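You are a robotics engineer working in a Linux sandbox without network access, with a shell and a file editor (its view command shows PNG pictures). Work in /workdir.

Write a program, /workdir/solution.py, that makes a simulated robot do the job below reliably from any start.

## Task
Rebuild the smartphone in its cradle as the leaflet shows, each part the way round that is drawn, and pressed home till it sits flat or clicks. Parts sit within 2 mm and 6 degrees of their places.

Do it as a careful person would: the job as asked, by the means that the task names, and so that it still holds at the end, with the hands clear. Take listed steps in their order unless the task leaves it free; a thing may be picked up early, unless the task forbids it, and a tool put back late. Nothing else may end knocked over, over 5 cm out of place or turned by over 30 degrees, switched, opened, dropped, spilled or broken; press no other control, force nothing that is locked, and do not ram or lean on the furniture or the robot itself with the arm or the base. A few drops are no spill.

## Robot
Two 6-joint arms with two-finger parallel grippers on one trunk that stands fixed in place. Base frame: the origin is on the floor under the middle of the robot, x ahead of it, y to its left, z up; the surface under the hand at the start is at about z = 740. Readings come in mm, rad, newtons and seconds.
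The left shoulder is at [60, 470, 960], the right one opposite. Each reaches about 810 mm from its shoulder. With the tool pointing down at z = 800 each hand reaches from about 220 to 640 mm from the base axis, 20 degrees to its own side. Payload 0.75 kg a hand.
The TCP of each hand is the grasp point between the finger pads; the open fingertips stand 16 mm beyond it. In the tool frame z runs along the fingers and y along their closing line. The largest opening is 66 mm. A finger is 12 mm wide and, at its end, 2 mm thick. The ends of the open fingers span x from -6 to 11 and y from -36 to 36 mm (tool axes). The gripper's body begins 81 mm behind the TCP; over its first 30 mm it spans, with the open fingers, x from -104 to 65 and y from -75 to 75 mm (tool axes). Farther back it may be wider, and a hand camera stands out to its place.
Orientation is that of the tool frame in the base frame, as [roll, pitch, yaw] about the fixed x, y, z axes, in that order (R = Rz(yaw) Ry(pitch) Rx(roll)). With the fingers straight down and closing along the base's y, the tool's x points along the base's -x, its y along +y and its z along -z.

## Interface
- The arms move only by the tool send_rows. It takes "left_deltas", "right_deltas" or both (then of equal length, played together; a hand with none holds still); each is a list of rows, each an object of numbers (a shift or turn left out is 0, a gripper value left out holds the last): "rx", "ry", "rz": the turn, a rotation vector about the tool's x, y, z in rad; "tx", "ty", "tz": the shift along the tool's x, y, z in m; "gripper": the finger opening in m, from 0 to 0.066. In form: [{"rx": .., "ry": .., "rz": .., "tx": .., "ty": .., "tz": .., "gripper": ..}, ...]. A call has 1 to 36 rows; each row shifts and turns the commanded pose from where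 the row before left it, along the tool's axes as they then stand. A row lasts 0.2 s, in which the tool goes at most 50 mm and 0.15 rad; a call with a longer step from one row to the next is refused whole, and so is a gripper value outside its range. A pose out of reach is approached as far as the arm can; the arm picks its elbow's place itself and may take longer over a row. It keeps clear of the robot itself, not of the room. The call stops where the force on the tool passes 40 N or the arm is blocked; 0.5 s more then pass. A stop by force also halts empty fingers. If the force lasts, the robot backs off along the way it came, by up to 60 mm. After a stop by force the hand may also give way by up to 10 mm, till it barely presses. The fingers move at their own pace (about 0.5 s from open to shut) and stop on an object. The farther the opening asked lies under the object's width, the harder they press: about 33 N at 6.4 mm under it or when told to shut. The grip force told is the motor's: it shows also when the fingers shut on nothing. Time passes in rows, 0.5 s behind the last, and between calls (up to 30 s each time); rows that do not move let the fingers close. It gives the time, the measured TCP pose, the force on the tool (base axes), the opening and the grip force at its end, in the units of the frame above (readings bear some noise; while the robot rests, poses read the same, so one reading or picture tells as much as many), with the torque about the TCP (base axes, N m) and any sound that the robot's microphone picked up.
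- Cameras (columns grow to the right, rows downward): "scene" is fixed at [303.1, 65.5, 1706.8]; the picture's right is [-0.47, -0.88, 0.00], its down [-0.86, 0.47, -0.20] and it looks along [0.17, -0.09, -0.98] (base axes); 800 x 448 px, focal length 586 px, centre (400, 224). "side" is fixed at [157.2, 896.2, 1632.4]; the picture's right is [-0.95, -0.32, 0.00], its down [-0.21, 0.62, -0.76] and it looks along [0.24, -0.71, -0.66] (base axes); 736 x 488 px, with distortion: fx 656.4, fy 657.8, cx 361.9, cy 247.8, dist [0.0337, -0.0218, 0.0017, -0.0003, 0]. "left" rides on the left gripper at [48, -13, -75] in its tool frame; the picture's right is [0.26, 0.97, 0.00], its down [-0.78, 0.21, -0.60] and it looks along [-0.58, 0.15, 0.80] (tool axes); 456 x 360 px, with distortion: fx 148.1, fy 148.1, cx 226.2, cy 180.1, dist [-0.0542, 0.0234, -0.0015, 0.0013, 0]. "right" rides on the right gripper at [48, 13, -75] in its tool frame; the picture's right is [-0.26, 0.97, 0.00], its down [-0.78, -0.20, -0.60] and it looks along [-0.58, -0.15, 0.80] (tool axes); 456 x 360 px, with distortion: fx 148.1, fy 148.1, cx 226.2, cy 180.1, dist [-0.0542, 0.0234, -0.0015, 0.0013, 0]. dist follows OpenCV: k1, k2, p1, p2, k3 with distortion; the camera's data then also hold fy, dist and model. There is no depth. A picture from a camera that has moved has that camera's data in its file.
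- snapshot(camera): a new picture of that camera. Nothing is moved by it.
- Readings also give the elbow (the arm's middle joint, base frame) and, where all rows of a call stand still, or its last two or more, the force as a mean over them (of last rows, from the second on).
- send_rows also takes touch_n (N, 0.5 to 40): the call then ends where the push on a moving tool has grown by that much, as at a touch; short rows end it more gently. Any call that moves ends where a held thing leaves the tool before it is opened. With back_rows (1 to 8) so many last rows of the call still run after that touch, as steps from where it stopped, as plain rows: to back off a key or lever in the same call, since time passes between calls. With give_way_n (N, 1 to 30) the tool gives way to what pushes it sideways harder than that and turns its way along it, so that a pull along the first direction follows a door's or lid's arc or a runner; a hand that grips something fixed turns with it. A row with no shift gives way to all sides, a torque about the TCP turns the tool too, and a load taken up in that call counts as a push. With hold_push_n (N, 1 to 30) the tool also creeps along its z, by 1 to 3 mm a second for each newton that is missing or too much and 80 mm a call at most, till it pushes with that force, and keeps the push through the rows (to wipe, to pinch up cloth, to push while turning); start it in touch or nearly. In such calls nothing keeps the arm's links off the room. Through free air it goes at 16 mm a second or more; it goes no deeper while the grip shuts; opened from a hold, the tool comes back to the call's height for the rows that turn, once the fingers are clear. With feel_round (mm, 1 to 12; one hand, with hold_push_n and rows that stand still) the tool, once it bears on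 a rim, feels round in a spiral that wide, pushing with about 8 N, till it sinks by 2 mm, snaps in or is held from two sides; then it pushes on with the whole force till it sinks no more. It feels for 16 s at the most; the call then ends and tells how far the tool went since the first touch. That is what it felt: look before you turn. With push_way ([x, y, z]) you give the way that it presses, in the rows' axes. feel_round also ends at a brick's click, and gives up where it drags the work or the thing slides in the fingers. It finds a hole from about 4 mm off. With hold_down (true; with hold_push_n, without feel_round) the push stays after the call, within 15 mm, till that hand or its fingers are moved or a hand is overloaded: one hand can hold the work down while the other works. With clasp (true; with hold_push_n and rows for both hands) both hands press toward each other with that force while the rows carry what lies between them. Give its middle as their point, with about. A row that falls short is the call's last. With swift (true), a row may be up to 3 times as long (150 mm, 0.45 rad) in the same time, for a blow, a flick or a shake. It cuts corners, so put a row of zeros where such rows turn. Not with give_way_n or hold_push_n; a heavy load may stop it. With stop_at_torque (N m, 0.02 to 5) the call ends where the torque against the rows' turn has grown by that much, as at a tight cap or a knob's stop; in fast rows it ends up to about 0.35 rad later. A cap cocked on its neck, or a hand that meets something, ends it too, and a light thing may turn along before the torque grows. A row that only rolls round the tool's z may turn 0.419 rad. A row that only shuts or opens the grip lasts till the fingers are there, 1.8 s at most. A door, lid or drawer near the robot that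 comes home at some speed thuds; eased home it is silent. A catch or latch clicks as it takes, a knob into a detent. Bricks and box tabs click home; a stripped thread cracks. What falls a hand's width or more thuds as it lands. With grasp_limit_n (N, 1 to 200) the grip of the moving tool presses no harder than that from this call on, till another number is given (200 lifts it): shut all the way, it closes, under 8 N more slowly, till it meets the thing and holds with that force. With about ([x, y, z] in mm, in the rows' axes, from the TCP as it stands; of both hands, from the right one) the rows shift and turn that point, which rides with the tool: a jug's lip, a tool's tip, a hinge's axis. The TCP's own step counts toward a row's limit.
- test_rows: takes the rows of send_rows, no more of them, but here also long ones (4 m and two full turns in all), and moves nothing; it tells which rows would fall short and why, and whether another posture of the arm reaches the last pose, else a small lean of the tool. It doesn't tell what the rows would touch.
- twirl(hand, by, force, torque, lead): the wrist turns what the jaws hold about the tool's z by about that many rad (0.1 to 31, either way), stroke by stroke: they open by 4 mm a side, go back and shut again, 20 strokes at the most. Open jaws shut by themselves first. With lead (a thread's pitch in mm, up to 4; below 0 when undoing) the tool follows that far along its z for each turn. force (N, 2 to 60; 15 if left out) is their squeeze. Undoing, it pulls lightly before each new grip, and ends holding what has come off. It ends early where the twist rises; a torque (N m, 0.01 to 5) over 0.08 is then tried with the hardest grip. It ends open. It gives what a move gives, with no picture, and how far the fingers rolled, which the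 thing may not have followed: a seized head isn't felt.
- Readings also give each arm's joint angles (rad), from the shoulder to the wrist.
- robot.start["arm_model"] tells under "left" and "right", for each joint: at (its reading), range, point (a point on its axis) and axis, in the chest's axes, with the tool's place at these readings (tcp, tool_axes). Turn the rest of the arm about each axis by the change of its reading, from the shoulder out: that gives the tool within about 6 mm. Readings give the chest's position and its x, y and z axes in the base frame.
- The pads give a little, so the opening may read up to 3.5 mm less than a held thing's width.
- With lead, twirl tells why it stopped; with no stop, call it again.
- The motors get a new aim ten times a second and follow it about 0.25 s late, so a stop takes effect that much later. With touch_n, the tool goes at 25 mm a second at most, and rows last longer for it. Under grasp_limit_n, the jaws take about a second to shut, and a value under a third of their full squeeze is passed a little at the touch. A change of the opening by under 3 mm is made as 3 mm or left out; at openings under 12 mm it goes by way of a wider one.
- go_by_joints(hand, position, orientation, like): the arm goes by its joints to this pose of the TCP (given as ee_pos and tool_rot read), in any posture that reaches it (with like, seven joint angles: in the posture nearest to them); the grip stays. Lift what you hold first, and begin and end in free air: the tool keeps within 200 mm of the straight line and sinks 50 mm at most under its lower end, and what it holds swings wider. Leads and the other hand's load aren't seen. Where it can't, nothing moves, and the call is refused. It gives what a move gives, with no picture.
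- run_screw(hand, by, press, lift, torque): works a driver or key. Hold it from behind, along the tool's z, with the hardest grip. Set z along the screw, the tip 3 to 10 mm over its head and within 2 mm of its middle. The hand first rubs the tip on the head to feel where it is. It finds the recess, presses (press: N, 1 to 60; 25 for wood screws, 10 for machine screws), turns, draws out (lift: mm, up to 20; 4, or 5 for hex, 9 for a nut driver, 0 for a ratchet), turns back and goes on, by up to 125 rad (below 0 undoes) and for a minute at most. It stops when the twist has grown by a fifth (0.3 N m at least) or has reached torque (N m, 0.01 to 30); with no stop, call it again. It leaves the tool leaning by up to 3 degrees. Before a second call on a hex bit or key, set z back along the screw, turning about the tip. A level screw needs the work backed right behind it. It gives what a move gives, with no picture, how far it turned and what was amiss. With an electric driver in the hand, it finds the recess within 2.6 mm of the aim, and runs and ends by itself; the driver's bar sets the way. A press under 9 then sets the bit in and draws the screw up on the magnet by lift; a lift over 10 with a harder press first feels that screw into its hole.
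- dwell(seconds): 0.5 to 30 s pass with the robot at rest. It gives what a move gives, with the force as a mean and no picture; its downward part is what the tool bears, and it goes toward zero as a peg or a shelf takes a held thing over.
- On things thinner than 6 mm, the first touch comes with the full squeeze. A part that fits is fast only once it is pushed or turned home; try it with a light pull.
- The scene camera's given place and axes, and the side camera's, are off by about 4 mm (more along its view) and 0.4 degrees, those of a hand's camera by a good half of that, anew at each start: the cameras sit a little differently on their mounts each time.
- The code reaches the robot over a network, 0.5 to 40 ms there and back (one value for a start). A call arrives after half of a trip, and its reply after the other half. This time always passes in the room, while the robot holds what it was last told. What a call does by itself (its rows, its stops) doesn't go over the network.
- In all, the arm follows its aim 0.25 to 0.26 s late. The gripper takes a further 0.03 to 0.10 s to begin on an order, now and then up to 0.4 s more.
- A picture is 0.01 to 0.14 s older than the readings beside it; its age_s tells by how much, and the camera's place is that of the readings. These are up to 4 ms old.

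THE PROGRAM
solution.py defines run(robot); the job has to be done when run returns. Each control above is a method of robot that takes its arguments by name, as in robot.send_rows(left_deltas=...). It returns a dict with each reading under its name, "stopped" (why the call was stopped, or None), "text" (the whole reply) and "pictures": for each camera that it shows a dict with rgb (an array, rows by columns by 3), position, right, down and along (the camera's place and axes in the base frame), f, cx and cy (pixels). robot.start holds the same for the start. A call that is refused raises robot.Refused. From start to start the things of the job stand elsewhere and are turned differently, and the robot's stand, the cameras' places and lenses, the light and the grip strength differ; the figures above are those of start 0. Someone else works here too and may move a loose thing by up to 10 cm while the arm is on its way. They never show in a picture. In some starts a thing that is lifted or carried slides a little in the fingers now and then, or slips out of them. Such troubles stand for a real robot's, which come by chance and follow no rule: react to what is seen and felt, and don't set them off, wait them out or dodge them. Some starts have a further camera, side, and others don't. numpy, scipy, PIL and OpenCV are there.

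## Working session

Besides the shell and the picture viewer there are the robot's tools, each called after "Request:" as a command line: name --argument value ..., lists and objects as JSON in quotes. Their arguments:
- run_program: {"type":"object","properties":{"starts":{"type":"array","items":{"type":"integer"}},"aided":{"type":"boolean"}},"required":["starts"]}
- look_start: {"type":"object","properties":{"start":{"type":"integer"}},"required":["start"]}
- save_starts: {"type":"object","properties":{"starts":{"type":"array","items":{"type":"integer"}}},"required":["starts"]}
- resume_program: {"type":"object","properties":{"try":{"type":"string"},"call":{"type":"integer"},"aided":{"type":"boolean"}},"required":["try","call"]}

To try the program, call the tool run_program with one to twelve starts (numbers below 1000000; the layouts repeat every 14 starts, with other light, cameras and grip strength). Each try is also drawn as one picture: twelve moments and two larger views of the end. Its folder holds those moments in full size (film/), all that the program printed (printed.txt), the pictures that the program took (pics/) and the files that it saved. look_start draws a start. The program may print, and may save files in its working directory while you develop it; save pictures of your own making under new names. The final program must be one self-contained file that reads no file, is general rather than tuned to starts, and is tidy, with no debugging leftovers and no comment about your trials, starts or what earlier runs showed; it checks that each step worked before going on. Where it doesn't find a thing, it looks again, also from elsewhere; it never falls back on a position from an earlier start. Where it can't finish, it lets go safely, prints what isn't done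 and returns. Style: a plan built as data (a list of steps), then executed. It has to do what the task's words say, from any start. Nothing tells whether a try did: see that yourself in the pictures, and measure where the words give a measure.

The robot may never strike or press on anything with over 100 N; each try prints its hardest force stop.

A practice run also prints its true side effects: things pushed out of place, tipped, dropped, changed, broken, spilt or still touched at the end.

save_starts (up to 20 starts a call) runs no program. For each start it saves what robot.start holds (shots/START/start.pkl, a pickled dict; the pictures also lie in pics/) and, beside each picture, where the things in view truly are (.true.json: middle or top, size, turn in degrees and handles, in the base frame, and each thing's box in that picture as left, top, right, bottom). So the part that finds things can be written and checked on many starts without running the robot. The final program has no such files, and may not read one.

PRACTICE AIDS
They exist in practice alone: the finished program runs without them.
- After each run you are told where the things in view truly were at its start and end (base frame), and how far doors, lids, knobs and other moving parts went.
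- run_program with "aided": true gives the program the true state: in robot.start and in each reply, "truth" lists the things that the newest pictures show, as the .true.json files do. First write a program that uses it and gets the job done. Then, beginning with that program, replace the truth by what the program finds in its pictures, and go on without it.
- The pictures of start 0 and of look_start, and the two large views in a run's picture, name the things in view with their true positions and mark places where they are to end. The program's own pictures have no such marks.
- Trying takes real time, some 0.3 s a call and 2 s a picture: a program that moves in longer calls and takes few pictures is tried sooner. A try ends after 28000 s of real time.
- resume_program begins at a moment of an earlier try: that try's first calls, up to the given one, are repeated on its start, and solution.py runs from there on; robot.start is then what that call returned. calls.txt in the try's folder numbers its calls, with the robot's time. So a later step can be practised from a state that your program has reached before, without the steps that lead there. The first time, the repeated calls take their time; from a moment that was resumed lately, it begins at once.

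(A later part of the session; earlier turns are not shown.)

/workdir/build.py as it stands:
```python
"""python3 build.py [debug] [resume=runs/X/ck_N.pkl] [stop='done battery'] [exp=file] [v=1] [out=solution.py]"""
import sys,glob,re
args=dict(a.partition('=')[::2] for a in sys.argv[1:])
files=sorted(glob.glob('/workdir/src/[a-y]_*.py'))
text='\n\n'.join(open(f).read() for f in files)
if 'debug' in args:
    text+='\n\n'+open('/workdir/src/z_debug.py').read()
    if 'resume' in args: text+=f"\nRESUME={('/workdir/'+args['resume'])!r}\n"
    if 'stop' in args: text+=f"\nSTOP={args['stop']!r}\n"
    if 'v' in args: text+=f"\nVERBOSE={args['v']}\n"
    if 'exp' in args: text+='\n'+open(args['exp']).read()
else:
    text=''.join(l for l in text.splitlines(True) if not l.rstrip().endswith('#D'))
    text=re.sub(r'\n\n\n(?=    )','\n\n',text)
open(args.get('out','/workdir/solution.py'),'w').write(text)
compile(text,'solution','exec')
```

```bash
cd /workdir && grep -E "INSPECT|NUDGED|NEWS" runs/044_start18/trace.txt | cut -c1-170; grep -B7 "NUDGED" runs/044_start18/trace.txt | grep run | cut -c1-150 | tail -12
```

```text
  INSPECT main board 3 [ -0.91  -0.36   0.82  -7.66  56.3  -22.01] misfit [1.51 1.71]
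  NUDGED main board right handle [  1.52 -18.07] at [-0.88 -1.35 -0.71] wanted [1.19 0.37 0.  ] went [ 0.77 -0.52 -0.03]
  INSPECT main board 3 [ -1.2   -0.01   0.98  -2.58  84.57 -20.19] misfit [1.78 2.08]
  NUDGED main board right handle [  0.56 -16.8 ] at [-1.49 -0.55 -0.94] wanted [1.37 0.01 0.  ] went [ 4.61 -3.89 -0.1 ]
  INSPECT main board 3 [ -1.23  -0.01   1.01   2.9   87.56 -15.86] misfit [1.7  2.11]
  NUDGED main board right handle [  0.64 -14.12] at [-1.05 -0.11 -0.68] wanted [1.28 0.03 0.  ] went [ 2.73 -3.05 -0.23]
  INSPECT main board 3 [ -1.25  -0.02   1.01   1.9   78.74 -20.6 ] misfit [1.84 1.98]
  NUDGED main board right handle [  0.51 -16.66] at [-0.77 -2.12 -0.84] wanted [1.44 0.03 0.  ] went [ 3.94 -2.66 -0.27]
  INSPECT main board 3 [ 0.01 -0.01 -0.03 -6.93 28.51 -2.84] misfit [0.09 0.5 ]
   run t=555.2 miss [-1.06  0.26  0.87] [ 1.62 -2.26 -1.16] F [-5.5 -7.7  4.8] sag [ -4.   4.   9.  10. -11.   7.] q [ 0.82  1.01  1.05 -0.69  0.49 -2
   run t=556.9 miss [ 0.29 -1.39  0.06] [0.79 0.4  0.93] F [-6.8 -8.7  3.7] sag [ -4.   3.   9.  11. -11.   7.] q [ 0.83  1.01  1.05 -0.71  0.49 -2.16
   run t=558.7 miss [ 1.3  -2.51 -0.07] [-3.74 -2.24 -2.77] F [-8.2 -8.6  2.6] sag [ -3.   2.   9.  10. -12.   6.] q [ 0.83  1.01  1.05 -0.7   0.49 -2
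   run t=560.4 miss [ 1.55 -0.84 -1.32] [-1.55 -3.65  0.56] F [-7.3 -8.7  2.8] sag [ -2.   2.   9.   9. -13.   6.] q [ 0.83  1.    1.06 -0.7   0.49 -2
   run t=562.1 miss [ 0.11 -0.5  -1.13] [ 1.17 -0.51  1.86] F [-3.1 -5.1  2.9] sag [ -3.   2.   8.   9. -12.   7.] q [ 0.83  1.    1.05 -0.7   0.49 -2
   run t=578.0 miss [-1.42  0.33  1.41] [ 2.87 -4.03  5.61] F [-7.6 -9.5  3.1] sag [ -5.   3.   8.  12. -14.  16.] q [ 0.83  1.    1.03 -0.67  0.52 -2
   run t=579.7 miss [ 1.16  0.59 -0.49] [-0.24  4.84 -3.3 ] F [-6.7 -7.8  3.3] sag [ -4.   3.   7.  11. -11.  12.] q [ 0.83  1.    1.06 -0.7   0.48 -2
   run t=581.5 miss [-0.1   0.03  1.28] [ 4.92  1.47 -8.14] F [-6.7 -8.9  3.4] sag [-4.  3.  8. 15. -8.  6.] q [ 0.83  1.02  1.04 -0.7   0.49 -2.18]
   run t=583.2 miss [-0.35 -0.82 -0.04] [-2.1   1.73  1.77] F [-5.4 -9.3  4. ] sag [-4.  3.  8. 14. -7.  7.] q [ 0.83  1.02  1.04 -0.7   0.49 -2.17]
   run t=598.9 miss [-0.07  0.13  1.37] [ 3.05 -5.41  1.44] F [-6.6 -8.9  2.6] sag [-4.  2.  8. 14. -8. 10.] q [ 0.83  0.99  1.05 -0.68  0.51 -2.19]
   run t=600.6 miss [1.37 0.25 0.47] [-5.14 -6.2   1.6 ] F [-8.7 -8.   2.8] sag [ -2.   2.   8.  11. -12.  10.] q [ 0.83  1.    1.06 -0.69  0.48 -2.17
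   run t=602.4 miss [0.39 0.08 0.12] [ 5.1   4.23 -8.04] F [-6.7 -7.4  3.5] sag [-2.  2.  8. 14. -8.  3.] q [ 0.83  1.    1.06 -0.71  0.48 -2.17]
```

```bash
cd /workdir && cat dev/offline.py; cat tmp/c2.py; grep -E "^CK|SHIFTED|  picture|LEG" runs/043_start26/trace.txt | awk '/picture/{p=$2; next} {print p, $0}' | cut -c1-60 | sed -n '12,80p' | grep -v held | tr '\n' ';' | cut -c1-2500
```

```text
import sys,os,subprocess
subprocess.run('python3 /workdir/build.py debug out=/workdir/tmp/sol.py v=0',shell=True,check=True)
sys.path.insert(0,'/workdir/tmp')
import sol; from sol import *
class FakeArm:
    def __init__(s,l): s.hand=l['cam']; s.tool=s.hand+' tool'; s.camera=s.hand+' camera'; s.opening=l['opening']; s.blur=l['blur']
def scene(l,drop=(),cam=spread(.5,.5,.003,.003)):
    b=Belief(); arm=FakeArm(l)
    b.put(arm.camera,None,l['world'],cam); b.put(arm.tool,arm.camera,l['poses'][arm.tool],spread(.01,.01,1e-4,1e-4))
    for n,T in l['poses'].items():
        if n in SHAPES and n not in drop:
            p=l['parents'][n]; p=p if p in SHAPES or p==arm.tool else None
            b.put(n,p,inv(l['poses'][p])@T if p else l['world']@T,spread(.3,.2,.003,.003))
    return Sight(None,b),arm,Picture(l['pic'],arm.blur)
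import sys; sys.path.insert(0,'/workdir/dev')
from offline import *
def over(l,name,k=4,fit=True,box=None):
    s,arm,pic=scene(l); b=s.belief
    if fit:
        for n in ('cradle',): s.see(arm,pic,n)
    bodies=s.bodies(s.others([]),arm.camera)+[(TABLE,b.pose(None,arm.camera)),s.fingers(arm)]
    c=apply(b.pose(name,arm.camera),SHAPES[name].corners); u=c[:,:2]/c[:,2:]
    pitch=1/pic.focal[0]/k; lo=u.min(0)-12*pitch; n=((u.max(0)+12*pitch-lo)/pitch).astype(int)
    face,near,drawn=raster(bodies,*lo,pitch,*n)
    paints=sorted({p for p,_ in drawn}); lab=np.array([paints.index(p) for p,_ in drawn])[face]
    x,y=np.meshgrid(lo[0]+pitch*np.arange(n[0]),lo[1]+pitch*np.arange(n[1]))
    B=np.linalg.inv(RGB_TO_YCC).T
    raw=pic.sample(np.c_[x.ravel(),y.ravel(),np.ones(x.size)]*100,1)[0].reshape(n[1],n[0],3)@B
    mod=smooth((np.array([colour_of(p) for p in paints])@B)[lab].astype(np.float32),k*arm.blur)
    return [np.clip(a,0,255).astype(np.uint8)[::-1,::-1,::-1] for a in (raw,mod)]
if __name__=='__main__':
    L=pickle.load(open(f'runs/{sys.argv[1]}/log.pkl','rb'))
    cv2.imwrite('tmp/v.png',np.hstack(over(L[int(sys.argv[2])],sys.argv[3],int(sys.argv[4]))))
21 LEG wide camera right cost 9.6 heading 0 lean 28 to [400.;24 LEG wide camera left cost 3.5 heading 0 lean 36 tilt [0. ;31 CK 134 placed wide camera t=222 truth [594.0, 48.0, 766.0;34 CK 148 done wide camera t=243 truth [595.0, 48.0, 765.0] ;34 LEG main camera right cost 6.6 heading 0 lean 28 to [400.;37 LEG main camera left cost 0.5 heading 0 lean 36 tilt [0. ;44 CK 198 placed main camera t=324 truth [594.0, 64.0, 767.0;47 CK 211 done main camera t=342 truth [594.0, 64.0, 766.0] ;50 CK 217 done earpiece t=351 truth [596.0, 27.0, 764.0] yaw;50 LEG vibration unit right cost 0.0 heading 0 lean 28 tilt ;58 CK 251 placed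 vibration unit t=406 truth [488.0, 23.0, 76;58 CK 251 done vibration unit t=406 truth [488.0, 23.0, 765.;58 LEG loudspeaker right cost 0.5 heading 90 lean 36 tilt [0;66 CK 288 placed loudspeaker t=477 truth [488.0, 60.0, 765.0;66 CK 288 done loudspeaker t=477 truth [488.0, 60.0, 765.0] ;66 LEG charging socket right cost 0.5 heading 90 lean 36 til;73 CK 320 placed charging socket t=541 truth [488.0, 39.0, 7;76 CK 333 done charging socket t=560 truth [488.0, 39.0, 765;79 CK 339 done vibration unit t=568 truth [488.0, 23.0, 765.;79 CK 339 done loudspeaker t=568 truth [488.0, 60.0, 765.0] ;79 LEG main board left cost 0.0 heading 0 lean 28 tilt [0. 0;88 SHIFTED main board;89 LEG main board left cost 0.5 heading 0 lean 28 tilt [0. 0;97 CK 436 placed main board t=716 truth [571.0, 45.0, 764.0];97 CK 436 done main board t=716 truth [571.0, 45.0, 764.0] y;97 LEG card reader right cost 6.6 heading 0 lean 28 to [400.;100 LEG card reader left cost 0.5 heading 0 lean 36 tilt [0.;107 CK 482 placed card reader t=790 truth [571.0, 31.0, 767.;110 CK 496 done card reader t=812 truth [572.0, 32.0, 766.0];113 CK 502 done main board t=820 truth [572.0, 46.0, 764.0] ;113 LEG chip shield right cost 6.1 heading 0 lean 28 to [400;116 LEG chip shield left cost 0.0 heading 0 lean 28 tilt [0.;123 CK 548 placed chip shield t=894 truth [572.0, 57.0, 767.;126 CK 562 done chip shield t=915 truth [572.0, 56.0, 766.0];129 CK 568 done main board t=924 truth [572.0, 45.0, 764.0] ;129 LEG battery left cost 2.0 heading -90 lean 28 tilt [0. 0;139 CK 617 placed battery t=1010 truth [528.0, 46.0, 765.0] ;139 CK 617 done battery t=1010 truth [528.0, 46.0, 765.0] ya;142 CK 623 done vibration unit t=1018 truth [488.0, 24.0, 76;142 CK 623 done loudspeaker t=1018 truth [488.0, 61.0, 765.0;142 LEG speaker cover right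 cost 4.1 heading 0 lean 36 tilt ;146 SHIFTED speaker cover;147 LEG spea
```

```bash
cd /workdir; ls; wc -l src/*; cat src/f_job.py
```

```text
build.py
dev
pics
runs
shots
solution.py
src
start0
tmp
   70 src/a_head.py
  173 src/b_models.py
  245 src/c_match.py
  291 src/d_arm.py
  169 src/e_sight.py
  573 src/f_job.py
   74 src/z_debug.py
 1595 total
# ------------------------------------------------------------------------------------------------ the job

LEANS = {44: 5, 36: .5, 28: 0, 20: 1, 10: 4}
CEILING, THIN, RELAY_COST = 785., 2.5, 6.
INSET, RISE, DOWN = 1.5, (2., 1.6), np.array([0, 0, -1.])
PARKING = {hand: flat(370, 340 * side, 900) @ leaning(0, .35) for hand, side in SIDE.items()}
FINGER_POINTS = np.array([(x + k * grown_x, y + k * grown_y, 16.6 - k * 31.6)
                          for k in (0, .05, .1, .16, .23, .3, .4, .6, 1)
                          for x, grown_x in ((-2.5, -7), (3.5, 0), (9.5, 6.3)) for y, grown_y in ((0, 2.8), (2, 11))])

# pose: the tool in the part's axes.  across: how wide the part is between the fingers.
Grip = namedtuple('Grip', 'pose across cost')
# spot: where the part is set down on the way, or None if it goes to its seat.
Leg = namedtuple('Leg', 'cost arm grip spot')


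class Unfinished(Exception):
    pass


def seat_of(name):
    return flat(*PARTS[name].seat)


def outline_of(name):
    return at_height(rect(*PARTS[name].size[:2]), 0)


def grips_for(name, lowest_bite):
    (length, width, height), bite = PARTS[name].size, max(PARTS[name].bite, lowest_bite)
    for quarter, (lean, cost) in product(range(4), LEANS.items()):
        across = length if quarter % 2 else width
        if across <= 60:
            yield Grip(leaning(quarter * np.pi / 2, np.radians(lean), bite), across, cost + 8 * (height < THIN and across < width))


def leading_corner(name, side):
    return np.array([-1, side, 0]) * PARTS[name].size / 2


def entering(name, side, tilt):
    """The part's pose from its seat as it enters, with the corner toward the arm lowest."""
    part, corner = PARTS[name], leading_corner(name, side)
    if part.hover is None:
        shift, (pitch, roll) = -INSET * np.sign(corner), np.maximum(tilt, np.divide(RISE, part.size[:2]))
    else:
        shift, (pitch, roll) = (0, 0, part.hover), tilt
    R = turn([-side * roll, -pitch, 0])
    return pose_of(R, corner - R @ corner + shift)


def intrusion(T, opening, height_under):
    """How deep the fingers or the hand would reach into things at this pose."""
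    fingers = apply(T, np.vstack([(FINGER_POINTS + (0, opening / 2, 0)) * (1, side, 1) for side in (-1, 1)]))
    hand = apply(T, HAND_OUTLINE[:-2])
    return max((height_under(fingers) - fingers[:, 2]).max(), (np.maximum(height_under(hand), TABLE_Z + 20) + 6 - hand[:, 2]).max(), 0)


def room_for(T, across, height_under, gaps):
    """The widest of these gaps by which the fingers can stand open around a part without meeting its neighbours."""
    least = intrusion(T, across, height_under)
    return next((gap for gap in gaps if intrusion(T, across + gap + 1.5, height_under) < least + .5), gaps[-1])


class Job:
    def __init__(self, robot):
        self.robot, self.belief = robot, Belief()
        self.arms = [Arm(robot, self.belief, hand) for hand in SIDE]
        self.sight = Sight(robot, self.belief)
        self.home, self.setbacks, self.out = {}, Counter(), set(SIDE)

    # ---------------------------------------------------------------- getting about

    def held_by(self, arm):
        return [name for name in PARTS if self.belief.parent.get(name) == arm.tool]

    def park(self, arm):
        if arm.hand in self.out:
            arm.send(arm.through(arm.way_to(PARKING[arm.hand], CEILING + 25)))
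            self.out.remove(arm.hand)

    def go(self, arm, T, **options):
        """Brings a hand over the work to a pose, once the other one is out of the way."""
        self.park(self.arms[arm is self.arms[0]])
        self.out.add(arm.hand)
        load = [apply(self.belief.local[name], outline_of(name)) for name in self.held_by(arm)]
        far = np.hypot(*(apply(T, TIP) - arm.tip())[:2]) > 25 or np.abs(arm.angles_for(T) - arm.angles).max() > .3
        arm.run_in(T, way=arm.way_to(raised(T, 8), CEILING, load) if far else [], **options)

    def look_from(self, arm, x, y, z):
        views = [flat(x, y, z) @ leaning(heading * SIDE[arm.hand], lean) for lean in (.6, .4) for heading in (0, -.3, -.6, -1.2, .5)]
        self.go(arm, next((T for T in views if arm.reaches(T)), views[2]), opening=66)
        return self.sight.picture(arm)

    def nearer_arm(self, y):
        """The arm for work at this y; near the middle, the one that is out already."""
        return max(self.arms, key=lambda arm: y * SIDE[arm.hand] + 50 * (arm.hand in self.out))

    # ---------------------------------------------------------------- finding things

    def survey(self):
        """Measures the fingers in the hand cameras, and finds the cradle, the mats and the back cover."""
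        left, right = self.arms
        for arm in self.arms:
            picture = Picture(self.robot.start['pictures'][arm.hand])
            picture.image[..., 1:] = 0
            self.belief.learn(*self.sight.match(arm, picture, arm.tool)[1])
        self.find_fixture(left, 'cradle', 540, 20)
        self.find_fixture(left, 'wide mat', 500, 220)
        self.belief.put('back cover', None, flat(500, 230, TABLE_Z), spread(50, 5, .1, 1))
        self.find('back cover')
        self.find_fixture(right, 'module mat', 500, -180)

    def find_fixture(self, arm, name, x, y):
        sigma, level = spread(10, .2, .001, .1), TABLE_Z + MAT_HEIGHT
        self.belief.put(name, None, flat(x, y, level), sigma)
        for part in PARTS:
            if PARTS[part].mat == name:
                self.belief.put(part, name, flat(*PARTS[part].stand, STAND_HEIGHT), spread(.5, .15, .004, .01))
        for dx, dy in ((-25, 0), (-60, 50), (-60, -50), (-100, 0)):
            picture = self.look_from(arm, x + dx, y + dy + 40 * SIDE[arm.hand] * (name == 'cradle'), 870)
            if self.sight.search(arm, picture, name, (x, y, level), 140, np.radians(np.arange(-32, 33, 4)), sigma):
                self.sight.see(arm, picture, 'cradle')
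                self.sight.see(arm, picture, arm.tool)
                return
        raise Unfinished(f'the {name} was not found')

    def find(self, name):
        """Looks for a part around where it was last believed to be, then further and further off."""
        large = max(PARTS[name].size) > 100
        (x, y), z, step = self.belief.pose(name)[:2, 3], *((870, 130) if large else (805, 80))
        places = {(np.clip(x + i * step, 400, 560), np.clip(y + j * step, -380, 420)) for i, j in product(range(-1, 2), range(-2, 3))}
        for px, py in sorted(places, key=lambda place: np.hypot((4 if large else 1) * (place[0] - x), place[1] - y)):
            arm = self.nearer_arm(py)
            picture = self.look_from(arm, px - 15, py, z)
            self.take_bearings(arm, picture, [name])
            if self.search(arm, picture, name, px, py):
                note('FOUND', name, untwist(self.belief.pose(name)) * (1, 1, 1, 57.3, 57.3, 57.3), level=0)  #D
                return
        raise Unfinished(f'the {name} was not found')

    def search(self, arm, picture, name, x, y):
        part = PARTS[name]
        large = max(part.size) > 100
        yaws = yaw_of(self.belief.pose(name)) + np.radians(np.arange(-part.period / 2, part.period / 2, 7.5 if max(part.size) > 50 else 15))
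        return self.sight.search(arm, picture, name, (x, y, TABLE_Z + 4 + 8 * (not large)), 195 if large else 120, yaws, spread(4, 2.5, .05, .15))

    def take_bearings(self, arm, picture, doubtful):
        """Measures the nearest of the large things, and the phone if it is near, which tells where the camera is."""
        def distance(name):
            return np.linalg.norm(self.belief.pose(name)[:3, 3] - arm.tip())

        self.sight.see(arm, picture, min((name for name in ('cradle', *MATS) if name in self.belief.local), key=distance), doubtful)
        for host in (FRAME, 'main board'):
            if host in self.home and host not in doubtful and distance(host) < 130:
                if host == FRAME or any(PARTS[name].host == host for name in doubtful):
                    self.measure(arm, picture, host, doubtful)

    def measure(self, arm, picture, name, without=()):
        """Tells whether a part shows at or near the pose at which it is believed to be."""
        if self.sight.see(arm, picture, name, without):
            return True
        cov = self.belief.cov.copy()
        self.belief.loosen(name, spread(3, 1.5, .1, .15))
        if self.sight.see(arm, picture, name, without):
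            return True
        self.belief.cov = cov
        return False

    def check(self, arm, name, either_way=False):
        picture = self.sight.picture(arm)
        self.take_bearings(arm, picture, [name])
        if either_way:
            self.sight.tell_ends_apart(arm, picture, name)
        seen = self.measure(arm, picture, name)
        note('   OFFSET', name, self.offset(name) * (1, 1, 1, 1e3, 1e3, 1e3), level=1 if np.abs(self.offset(name)).max() < 10 else 3)  #D
        return seen

    def inspect(self, *names):
        """Measures parts in the phone from above and from two sides, and looks for those that aren't there."""
        x, y, _ = np.mean([self.place_of(name)[:3, 3] for name in names], 0)
        arm, sightings = self.nearer_arm(y), Counter()
        for name in names:
            self.belief.put(name, PARTS[name].host, seat_of(name), spread(1.5, 1, .06, .06 if max(PARTS[name].size) < 100 else .02))
        for dx, dy in ((-8, 0), (-75, -10), (-45, 70)):
            picture = self.look_from(arm, x + dx, y + dy * SIDE[arm.hand], 795)
            self.take_bearings(arm, picture, names)
            sightings.update(name for name in names if self.measure(arm, picture, name))
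        for name in names:
            note('  INSPECT', name, sightings[name], self.offset(name) * (1, 1, 1, 1e3, 1e3, 1e3), 'misfit', np.array(self.misfit(name)), level=0)  #D
            if sightings[name] < 2:
                self.find(name)

    def place_of(self, name):
        return self.belief.pose(PARTS[name].host) @ seat_of(name)

    def offset(self, name):
        return untwist(inv(self.place_of(name)) @ self.belief.pose(name))

    def corner_offsets(self, name, pose=np.eye(4)):
        """How far the part's corners are from where they would be at this pose from its seat."""
        return apply(twist(self.offset(name)), outline_of(name)) - apply(pose, outline_of(name))

    def misfit(self, name):
        """How far the part's corners are aside of their places, and above them, at the most."""
        offsets = self.corner_offsets(name)
        return np.abs(offsets[:, :2]).max(), offsets[:, 2].max()

    # ---------------------------------------------------------------- choosing how to carry

    def surroundings(self, name, pose):
        return self.sight.relief(*pose[:2, 3], 180, .6, self.belief.family(name))

    def overhangs(self, name):
        """Tells whether the fingertips can reach below a part's underside."""
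        return self.belief.parent[name] in (PARTS[name].mat or FRAME, FRAME)

    def tilt_for(self, arm, name, grip_pose):
        """The least pitch or roll at which an arm with this grip can bring the part to its seat, or None."""
        way = np.array([1, 0] if abs(grip_pose[0, 1]) > .7 else [0, 1])
        tilts = (way * tilt for tilt in np.radians(np.arange(0, 27, 2)))
        return next((tilt for tilt in tilts if arm.works_at(self.place_of(name) @ entering(name, SIDE[arm.hand], tilt) @ grip_pose)), None)

    def ways_in(self, name, grips):
        """The arms and grips with which a part can be brought to its seat."""
        place = self.place_of(name)
        height_under = self.surroundings(name, place)
        for arm, grip in product(self.arms, grips):
            tilt = self.tilt_for(arm, name, grip.pose)
            if tilt is not None:
                T = place @ entering(name, SIDE[arm.hand], tilt) @ grip.pose
                squeeze = sum(intrusion(T, grip.across + gap, height_under) for gap in (2, 5))
                cost = .04 * np.degrees(tilt.max()) ** 2 + squeeze + 3 * (not arm.reaches(T, .06))
                yield Leg(cost + grip.cost + self.setbacks[name, arm.hand, grip.across], arm, grip, None)

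    def next_leg(self, name):
        """The best way to take a part to its seat, or else to a free spot from which another grip can take it on."""
        here = self.belief.pose(name)
        height_under = self.surroundings(name, here)

        def pick_cost(arm, grip):
            T = here @ grip.pose
            return 2 * intrusion(T, min(grip.across + 4, 66), height_under) if arm.works_at(T, .015) else np.inf

        def by_cost(legs):
            return sorted((leg for leg in legs if leg.cost < np.inf), key=lambda leg: leg.cost)

        grips = list(grips_for(name, -np.inf if self.overhangs(name) else .1))
        levelled = inv(here) @ flat(*here[:3, 3], yaw_of(here))
        if levelled[2, 2] < np.cos(.03):
            grips += [grip._replace(pose=levelled @ grip.pose, cost=grip.cost + 1) for grip in grips]
        legs = by_cost(leg._replace(cost=leg.cost + pick_cost(leg.arm, leg.grip)) for leg in self.ways_in(name, grips))
        picks = by_cost(Leg(grip.cost + pick_cost(arm, grip) + self.setbacks[name, arm.hand, grip.across] + RELAY_COST, arm, grip, None)
                        for arm, grip in product(self.arms, grips))
        onward = by_cost(self.ways_in(name, list(grips_for(name, .1))))
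        for awkwardness, spot in self.free_spots(name) if picks and onward else ():
            if legs and legs[0].cost < picks[0].cost + onward[0].cost + awkwardness + .5:
                break
            first, second = (next((leg for leg in options[:12] if leg.arm.works_at(spot @ leg.grip.pose, .08)), None)
                             for options in (picks, onward))
            if first:
                rest = second.cost if second else 50 + 30 * awkwardness
                legs = by_cost(legs + [first._replace(cost=first.cost + awkwardness + rest, spot=spot)])
        if not legs:
            raise Unfinished(f'the {name} is out of reach')
        return legs[0]

    def free_spots(self, name):
        """Poses on the table between the arms with room for the part and the fingers, the least awkward first."""
        length, width, _ = PARTS[name].size
        height_under = self.sight.relief(430, 0, 280, 2, self.belief.family(name))
        grid = np.array([(x, y, 0) for x, y in product(np.linspace(-.5, .5, 31), repeat=2)])
        room = grid * (length + (14 if length > 60 else 36), width + 30, 0)
        places = product(range(360, 441, 20), range(-160, 161, 20), np.radians(np.arange(-120, 121, 15)))
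        for awkwardness, x, y, yaw in sorted((np.hypot(x - 400, y) / 200 + abs(yaw) / 2, x, y, yaw) for x, y, yaw in places):
            if height_under(apply(flat(x, y, 0, yaw), room)).max() < TABLE_Z + 1:
< truncated lines 296-304 >
...under, clear = self.surroundings(name, planned), height - min(PARTS[name].bite, 0)
        opening = min(grip.across + room_for(planned @ grip.pose, grip.across, height_under, (12, 8, 6, 4)), 66)
        self.go(arm, raised(planned @ grip.pose, clear + 22), opening=min(grip.across + 30, 66))
        for above in (clear + 5, None):
            if not self.check(arm, name, either_way=above and PARTS[name].period == 360):
                self.setbacks[name, arm.hand, grip.across] += 1
                self.find(name)
                return False
            if np.abs(untwist(inv(planned) @ belief.pose(name)) / (8, 8, 8, .2, .2, .2)).max() > 1:
                return False
            if above:
                arm.settle(raised(belief.pose(name) @ grip.pose, above), 1.5, 1.5, tries=3)
        arm.open(opening, rest=0)
        T = belief.pose(name) @ grip.pose
        arm.settle(raised(T, clear + 3), 1., 1.5, tries=4)
        if arm.settle(T, .9, .5, rise=clear + 3, tries=12):
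            note('   at', apply(T, TIP) - arm.tip(), 'opening', opening)  #D
            if height < THIN and not self.overhangs(name):
                arm.lead(arm.pose(), 1.5 * DOWN)
            arm.shut(16 if height < THIN else 30)
        note('   shut', apply(T, TIP) - arm.tip(), 'width', arm.opening, 'of', grip.across, level=1 if -1.6 < arm.opening - grip.across < .5 else 0)  #D
        if not -2.2 < arm.opening - grip.across < 1:
            self.setbacks[name, arm.hand, grip.across] += 1.5
            arm.open(opening)
            arm.rise(25, pace=.5)
            belief.loosen(name, spread(3, 1, .05, .15))
            return False
        belief.hand_over(name, arm.tool, spread(.7, .4, .03, .02))
        belief.local[name][1, 3] = 0
        self.home.pop(name, None)
        arm.holding = arm.opening
        arm.rise(25, pace=.5)
        return True

    def let_go(self, arm, name, onto):
        """Opens as far as there is room, and rises clear of the part."""
        self.belief.hand_over(name, onto, spread(.5, .5, .03, .02))
        height_under = self.surroundings(name, self.belief.pose(name))
        room = room_for(raised(arm.pose(), .7 * (not PARTS[name].clicks)), arm.opening, height_under, (10, 7, 5, 3.5))
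        note('   room', room)  #D
        arm.open(arm.opening + room)
        arm.rise(16, pace=.5)

    def check_hold(self, arm, name):
        """Measures how the part sits between the fingers now."""
        self.belief.loosen(name, spread(.8, .8, .05, .05))
        return self.check(arm, name)

    def set_down(self, arm, name, spot=None):
        """Lays a part on the table, at a given spot or else at the first that the hand reaches."""
        def goal():
            T = spot @ inv(self.belief.local[name])
            return raised(T, max(spot[2, 3] - apply(T, FINGER_POINTS)[:, 2].min(), 0))

        if spot is None:
            spots = (spot for _, spot in self.free_spots(name) if arm.works_at(spot @ inv(self.belief.local[name])))
            spot = next(spots, self.belief.pose(name))
        self.go(arm, raised(goal(), 12))
        self.check_hold(arm, name)
        arm.run_in(raised(goal(), 4), learn=.7)
        arm.run_in(raised(goal(), -1), learn=0)
        self.let_go(arm, name, None)
        x, y, _ = self.belief.local[name][:3, 3]
        self.belief.put(name, None, flat(x, y, spot[2, 3], yaw_of(self.belief.local[name])), spread(2, .3, .003, .06))

    def draw_in(self, arm, name, tilt):
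        """Sets a part's lowest corner down inside its brackets and draws it up against them, first across, then along.

        Tells whether the picture shows it between them."""
        side, place = SIDE[arm.hand], self.place_of(name)
        corner, pose = leading_corner(name, side), entering(name, side, tilt)
        along, across = np.sign(corner[:2, None]) * place[:3, :2].T

        def stray():
            return apply(self.belief.pose(name), corner) - apply(place, corner)

        def push(way, force):
            arm.lead(pose_of(None, way * (max(-way @ stray(), 0) + .5)) @ arm.pose(), force)
            note('   push', stray() * (1, -side, 1), (self.offset(name)[3:] * 1e3).round(), level=2)  #D

        T = place @ pose @ inv(self.belief.local[name])
        arm.settle(raised(T, 5), 1., 1.5, tries=3)
        arm.settle(raised(T, .3), .9, 1.2, tries=8)
        push(DOWN, 4.5 * DOWN)
        push(across, 4.5 * DOWN + 1.5 * across)
        roll, _, yaw = self.offset(name)[3:]
        R = place[:3, :3] @ turn([side * np.clip(-side * roll - max(tilt[1], .008), 0, .03), 0, -yaw]) @ place[:3, :3].T
        pivot = apply(self.belief.pose(name), corner)
        arm.lead(pose_of(R, pivot - R @ pivot) @ arm.pose(), 4.5 * DOWN + .7 * across)
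        push(along, 4.5 * DOWN + .5 * across + (2.5 if PARTS[name].size[1] > 50 and tilt[1] < .02 else 1.5) * along)
        arm.lead(arm.pose(), 2 * DOWN)
        self.jolted(FRAME)
        self.belief.loosen(name, spread(.8, .4, .015, .02))
        seen = self.check(arm, name)
        short = -np.sign(corner[:2]) * self.corner_offsets(name, pose @ flat(*INSET * np.sign(corner[:2])))[:, :2]
        note('  DRAWN', name, seen, 'corner', (apply(twist(self.offset(name)), corner) - corner) * (1, -side, 1), (self.offset(name)[3:] * 1e3).round(), 'worst', np.array([short.min(), short.max()]), level=0)  #D
        return seen and short.min() > -1.35 and short.max() < .85

    def hover_over(self, arm, name, tilt):
        """Holds a part just over its seat, high enough for the fingertips to keep clear of its neighbours."""
        pose = entering(name, SIDE[arm.hand], tilt)
        T = self.place_of(name) @ pose @ inv(self.belief.local[name])
        lift = intrusion(raised(T, -.4), arm.opening + 3.5, self.surroundings(name, T)) * (name != FRAME)
        arm.settle(raised(T, lift + 5), 1., 1.5, tries=3)
        for i in range(16):
            arm.run_in(raised(T, lift), learn=.4)
            offsets = self.corner_offsets(name, raised(pose, lift))
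            if np.all(np.abs(offsets) < (1 + .06 * i) * np.array([.6, .6, .9])):
                break
        note('  HOVER', name, i, 'lift %.1f' % lift, self.offset(name)[:3], (self.offset(name)[3:] * 1e3).round(), level=0)  #D
        return True

    def insert(self, arm, name):
        """Puts the part in the hand into its place, or lays it on the table if it is held too badly for that."""
        part = PARTS[name]
        for above in (18, 8, 8, 8):
            tilt = self.tilt_for(arm, name, inv(self.belief.local[name]))
            if tilt is None:
                break
            self.go(arm, raised(self.place_of(name) @ entering(name, SIDE[arm.hand], tilt) @ inv(self.belief.local[name]), above))
            if not self.check_hold(arm, name):
                break
            if above < 10 and arm.reaches(self.place_of(name) @ entering(name, SIDE[arm.hand], tilt) @ inv(self.belief.local[name]), -.02):
                if (self.draw_in if part.hover is None else self.hover_over)(arm, name, tilt):
                    self.let_go(arm, name, part.host)
                    self.jolted(part.host)
                    return True
                arm.rise(8, pace=.5)
        note('SHIFTED', name, level=0)  #D
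        self.set_down(arm, name)
        return False

    def jolted(self, name):
        """Allows for the play that a part and those under it have in their places."""
        while name in PARTS:
            self.belief.loosen(name, spread(.2, 0, 0, .002) if name == FRAME else spread(.6, .3, .01, .015))
            name = PARTS[name].host

    def carry(self, name):
        """Takes a part one leg further; tells whether it has been put into the phone."""
        leg = self.next_leg(name)
        note('LEG', name, leg.arm.hand, 'cost %.1f' % leg.cost, 'heading %.0f' % np.degrees(yaw_of(leg.grip.pose)), 'lean %.0f' % np.degrees(np.arcsin(leg.grip.pose[2, 0])), *(('tilt', np.degrees(self.tilt_for(leg.arm, name, leg.grip.pose))) if leg.spot is None else ('to', untwist(leg.spot)[[0, 1, 5]])), level=1)  #D
        try:
            if not self.pick(leg.arm, name, leg.grip):
                return False
            checkpoint(self, 'held ' + name)  #D
            if leg.spot is not None:
                self.set_down(leg.arm, name, leg.spot)
                return False
            self.setbacks[name, leg.arm.hand, leg.grip.across] += .5
            return self.insert(leg.arm, name)
        except Dropped:
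            checkpoint(self, 'dropped ' + name)  #D
            self.belief.hand_over(name, None, spread(20, 20, .3, .5))
            leg.arm.rise(20)
            self.find(name)
            return False

    # ---------------------------------------------------------------- pressing

    def point_at(self, spot, opening):
        """Brings the fingertips of the arm that gets there best just over a spot; returns that arm and its pose at the touch."""
        def touch(arm, lean):
            away = spot - SHOULDER[arm.hand]
            return flat(*spot, np.arctan2(away[1], away[0]) + .35 * SIDE[arm.hand]) @ flat(x=1) @ leaning(0, lean)

        arm, lean = min(product(self.arms, np.radians([30, 36, 42])),
                        key=lambda c: max(c[0].angles_for(touch(*c))[1], 1.02) + .1 * c[1] - .03 * (c[0].hand in self.out))
        T = touch(arm, lean)
        self.go(arm, raised(T, 10), opening=opening)
        arm.run_in(raised(T, 3), rise=6, learn=.7)
        arm.settle(raised(T, .8), .9, 1., rise=6, tries=8)
        return arm, T

    def nudge(self, name):
        """Slides a part that lies a little off into its place, with the fingertips on its top."""
        length, width, height = PARTS[name].size
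        errors = np.square(self.corner_offsets(name)[:, :2]).sum(1)
        handle = np.r_[errors @ rect(length - 6, width - 6) / errors.sum(), height]
        spot, goal = apply(self.belief.pose(name), handle), apply(self.place_of(name), handle)
        spot[2] = self.sight.relief(*spot[:2], 6, .5, ())(spot + at_height(disc(4), 0)).max()
        distance = np.hypot(*(goal - spot)[:2])
        way = np.r_[(goal - spot)[:2], 0] / distance
        arm, T = self.point_at(spot, 0)
        arm.lead(raised(arm.pose(), min(T[2, 3] - arm.pose()[2, 3], 0) - .5), 3 * DOWN)
        start = arm.tip()
        arm.lead(pose_of(None, way * (distance + .5)) @ arm.pose(), 3 * DOWN + 1.5 * way)
        note('  NUDGED', name, arm.hand, 'handle', handle[:2], 'at', start - apply(T, TIP), 'wanted', way * distance, 'went', arm.tip() - start, level=0)  #D
        arm.rise(16, pace=.5)
        self.jolted(PARTS[name].host)

    def press(self, name, hardest):
        """Presses a part with the fingertips, spread if it is a wide one, harder and harder till it clicks."""
        part, clicks = PARTS[name], self.clicks()
        arm, T = self.point_at(apply(self.belief.pose(name), (0, 0, part.size[2])), .4 * part.size[1] * (part.size[1] > 50))
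        touching, down = arm.aim, arm.bracing(.8 * DOWN + .23 * T[:3, 2])
        for force in range(7, hardest + 1, 5):
            ran = arm.send([touching + force * down], rest=2)
            note(f'   push {force}', apply(T, TIP) - arm.tip(), 'F', arm.force, 'aim1 %.3f' % arm.aim[1], self.clicks() > clicks)  #D
            if self.clicks() > clicks or not ran or np.hypot(*(apply(T, TIP) - arm.tip())[:2]) > min(part.size[:2]) / 4 + .08 * force:
                break
        if ran:
            arm.send([touching], rest=0)
        arm.rise(16, pace=.5)
        note('  PRESSED', name, force, self.clicks() > clicks, level=0)  #D
        self.jolted(part.host)

    # ---------------------------------------------------------------- steps

    def heard(self, *sounds):
        return sum(arm.heard[sound] for arm in self.arms for sound in sounds)

    def clicks(self):
        """How many parts have been heard to click home, less those heard to pop out again."""
        return self.heard('snap', 'click') - self.heard('pop')

    def fit(self, name):
        """Carries and presses a part till it has clicked, or till the pictures show it lying flat in its place."""
        part, clicks, presses = PARTS[name], self.clicks(), 0
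        for _ in range(16):
            (aside, above), (x, y, *_, yaw) = self.misfit(name), self.offset(name)
            down = aside < 1.1 and above < (1.6 if name == FRAME else 1.)
            if (self.clicks() > clicks and np.hypot(x, y) < 4 or down and presses > 2) if part.clicks else down:
                self.belief.put(name, part.host, seat_of(name) @ flat(x, y, 0, yaw), spread(.15, .1, .002, .2 / max(part.size)))
                self.home[name] = self.heard('pop')
                checkpoint(self, 'done ' + name)  #D
                return
            if aside < (2.2 if part.clicks else .8) and above < 4 and abs(yaw) < .07 and presses < (3 if part.clicks else 1):
                self.press(name, 7 if not part.clicks else 32 if 'cover' in name else 17 + 5 * (presses > 1))
                self.inspect(name)
                presses += 1
            elif self.carry(name):
                self.inspect(name)
                checkpoint(self, 'placed ' + name)  #D
                presses = 0
        self.home.pop(name, None)
        raise Unfinished(f'the {name} could not be fitted')

    def confirm(self, *names):
        """Makes sure that parts have stayed in their places; those that have clicked are in doubt only after a pop."""
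        names = [name for name in names if not PARTS[name].clicks or self.heard('pop') > self.home[name]]
        if names:
            self.inspect(*names)
        for name in names:
            self.fit(name)

    def withdraw(self):
        """Puts down what a hand still holds, and takes both hands away."""
        for arm in self.arms:
            for name in self.held_by(arm):
                self.set_down(arm, name)
            self.park(arm)


PLAN = [
    (Job.survey,),
    (Job.fit, FRAME),
    (Job.fit, 'earpiece'),
    (Job.fit, 'wide camera'),
    (Job.fit, 'main camera'),
    (Job.confirm, 'earpiece'),
    (Job.fit, 'vibration unit'),
    (Job.fit, 'loudspeaker'),
    (Job.fit, 'charging socket'),
    (Job.confirm, 'vibration unit', 'loudspeaker'),
    (Job.fit, 'main board'),
    (Job.fit, 'card reader'),
    (Job.confirm, 'main board'),
    (Job.fit, 'chip shield'),
    (Job.confirm, 'main board'),
    (Job.fit, 'battery'),
    (Job.confirm, 'vibration unit', 'loudspeaker', 'charging socket'),
    (Job.fit, 'speaker cover'),
    (Job.confirm, 'main board', 'card reader', 'chip shield'),
    (Job.fit, 'board cover'),
    (Job.confirm, 'battery', 'speaker cover'),
    (Job.confirm, 'earpiece', 'wide camera', 'main camera'),
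    (Job.fit, 'back cover'),
]


def run(robot):
    job = Job(robot)
    try:
        for action, *names in PLAN:
            action(job, *names)
    except (Unfinished, robot.Refused) as trouble:
        print(f'Stopped: {trouble}. Not fitted:', ', '.join(name for name in PARTS if name not in job.home))
    job.withdraw()
```

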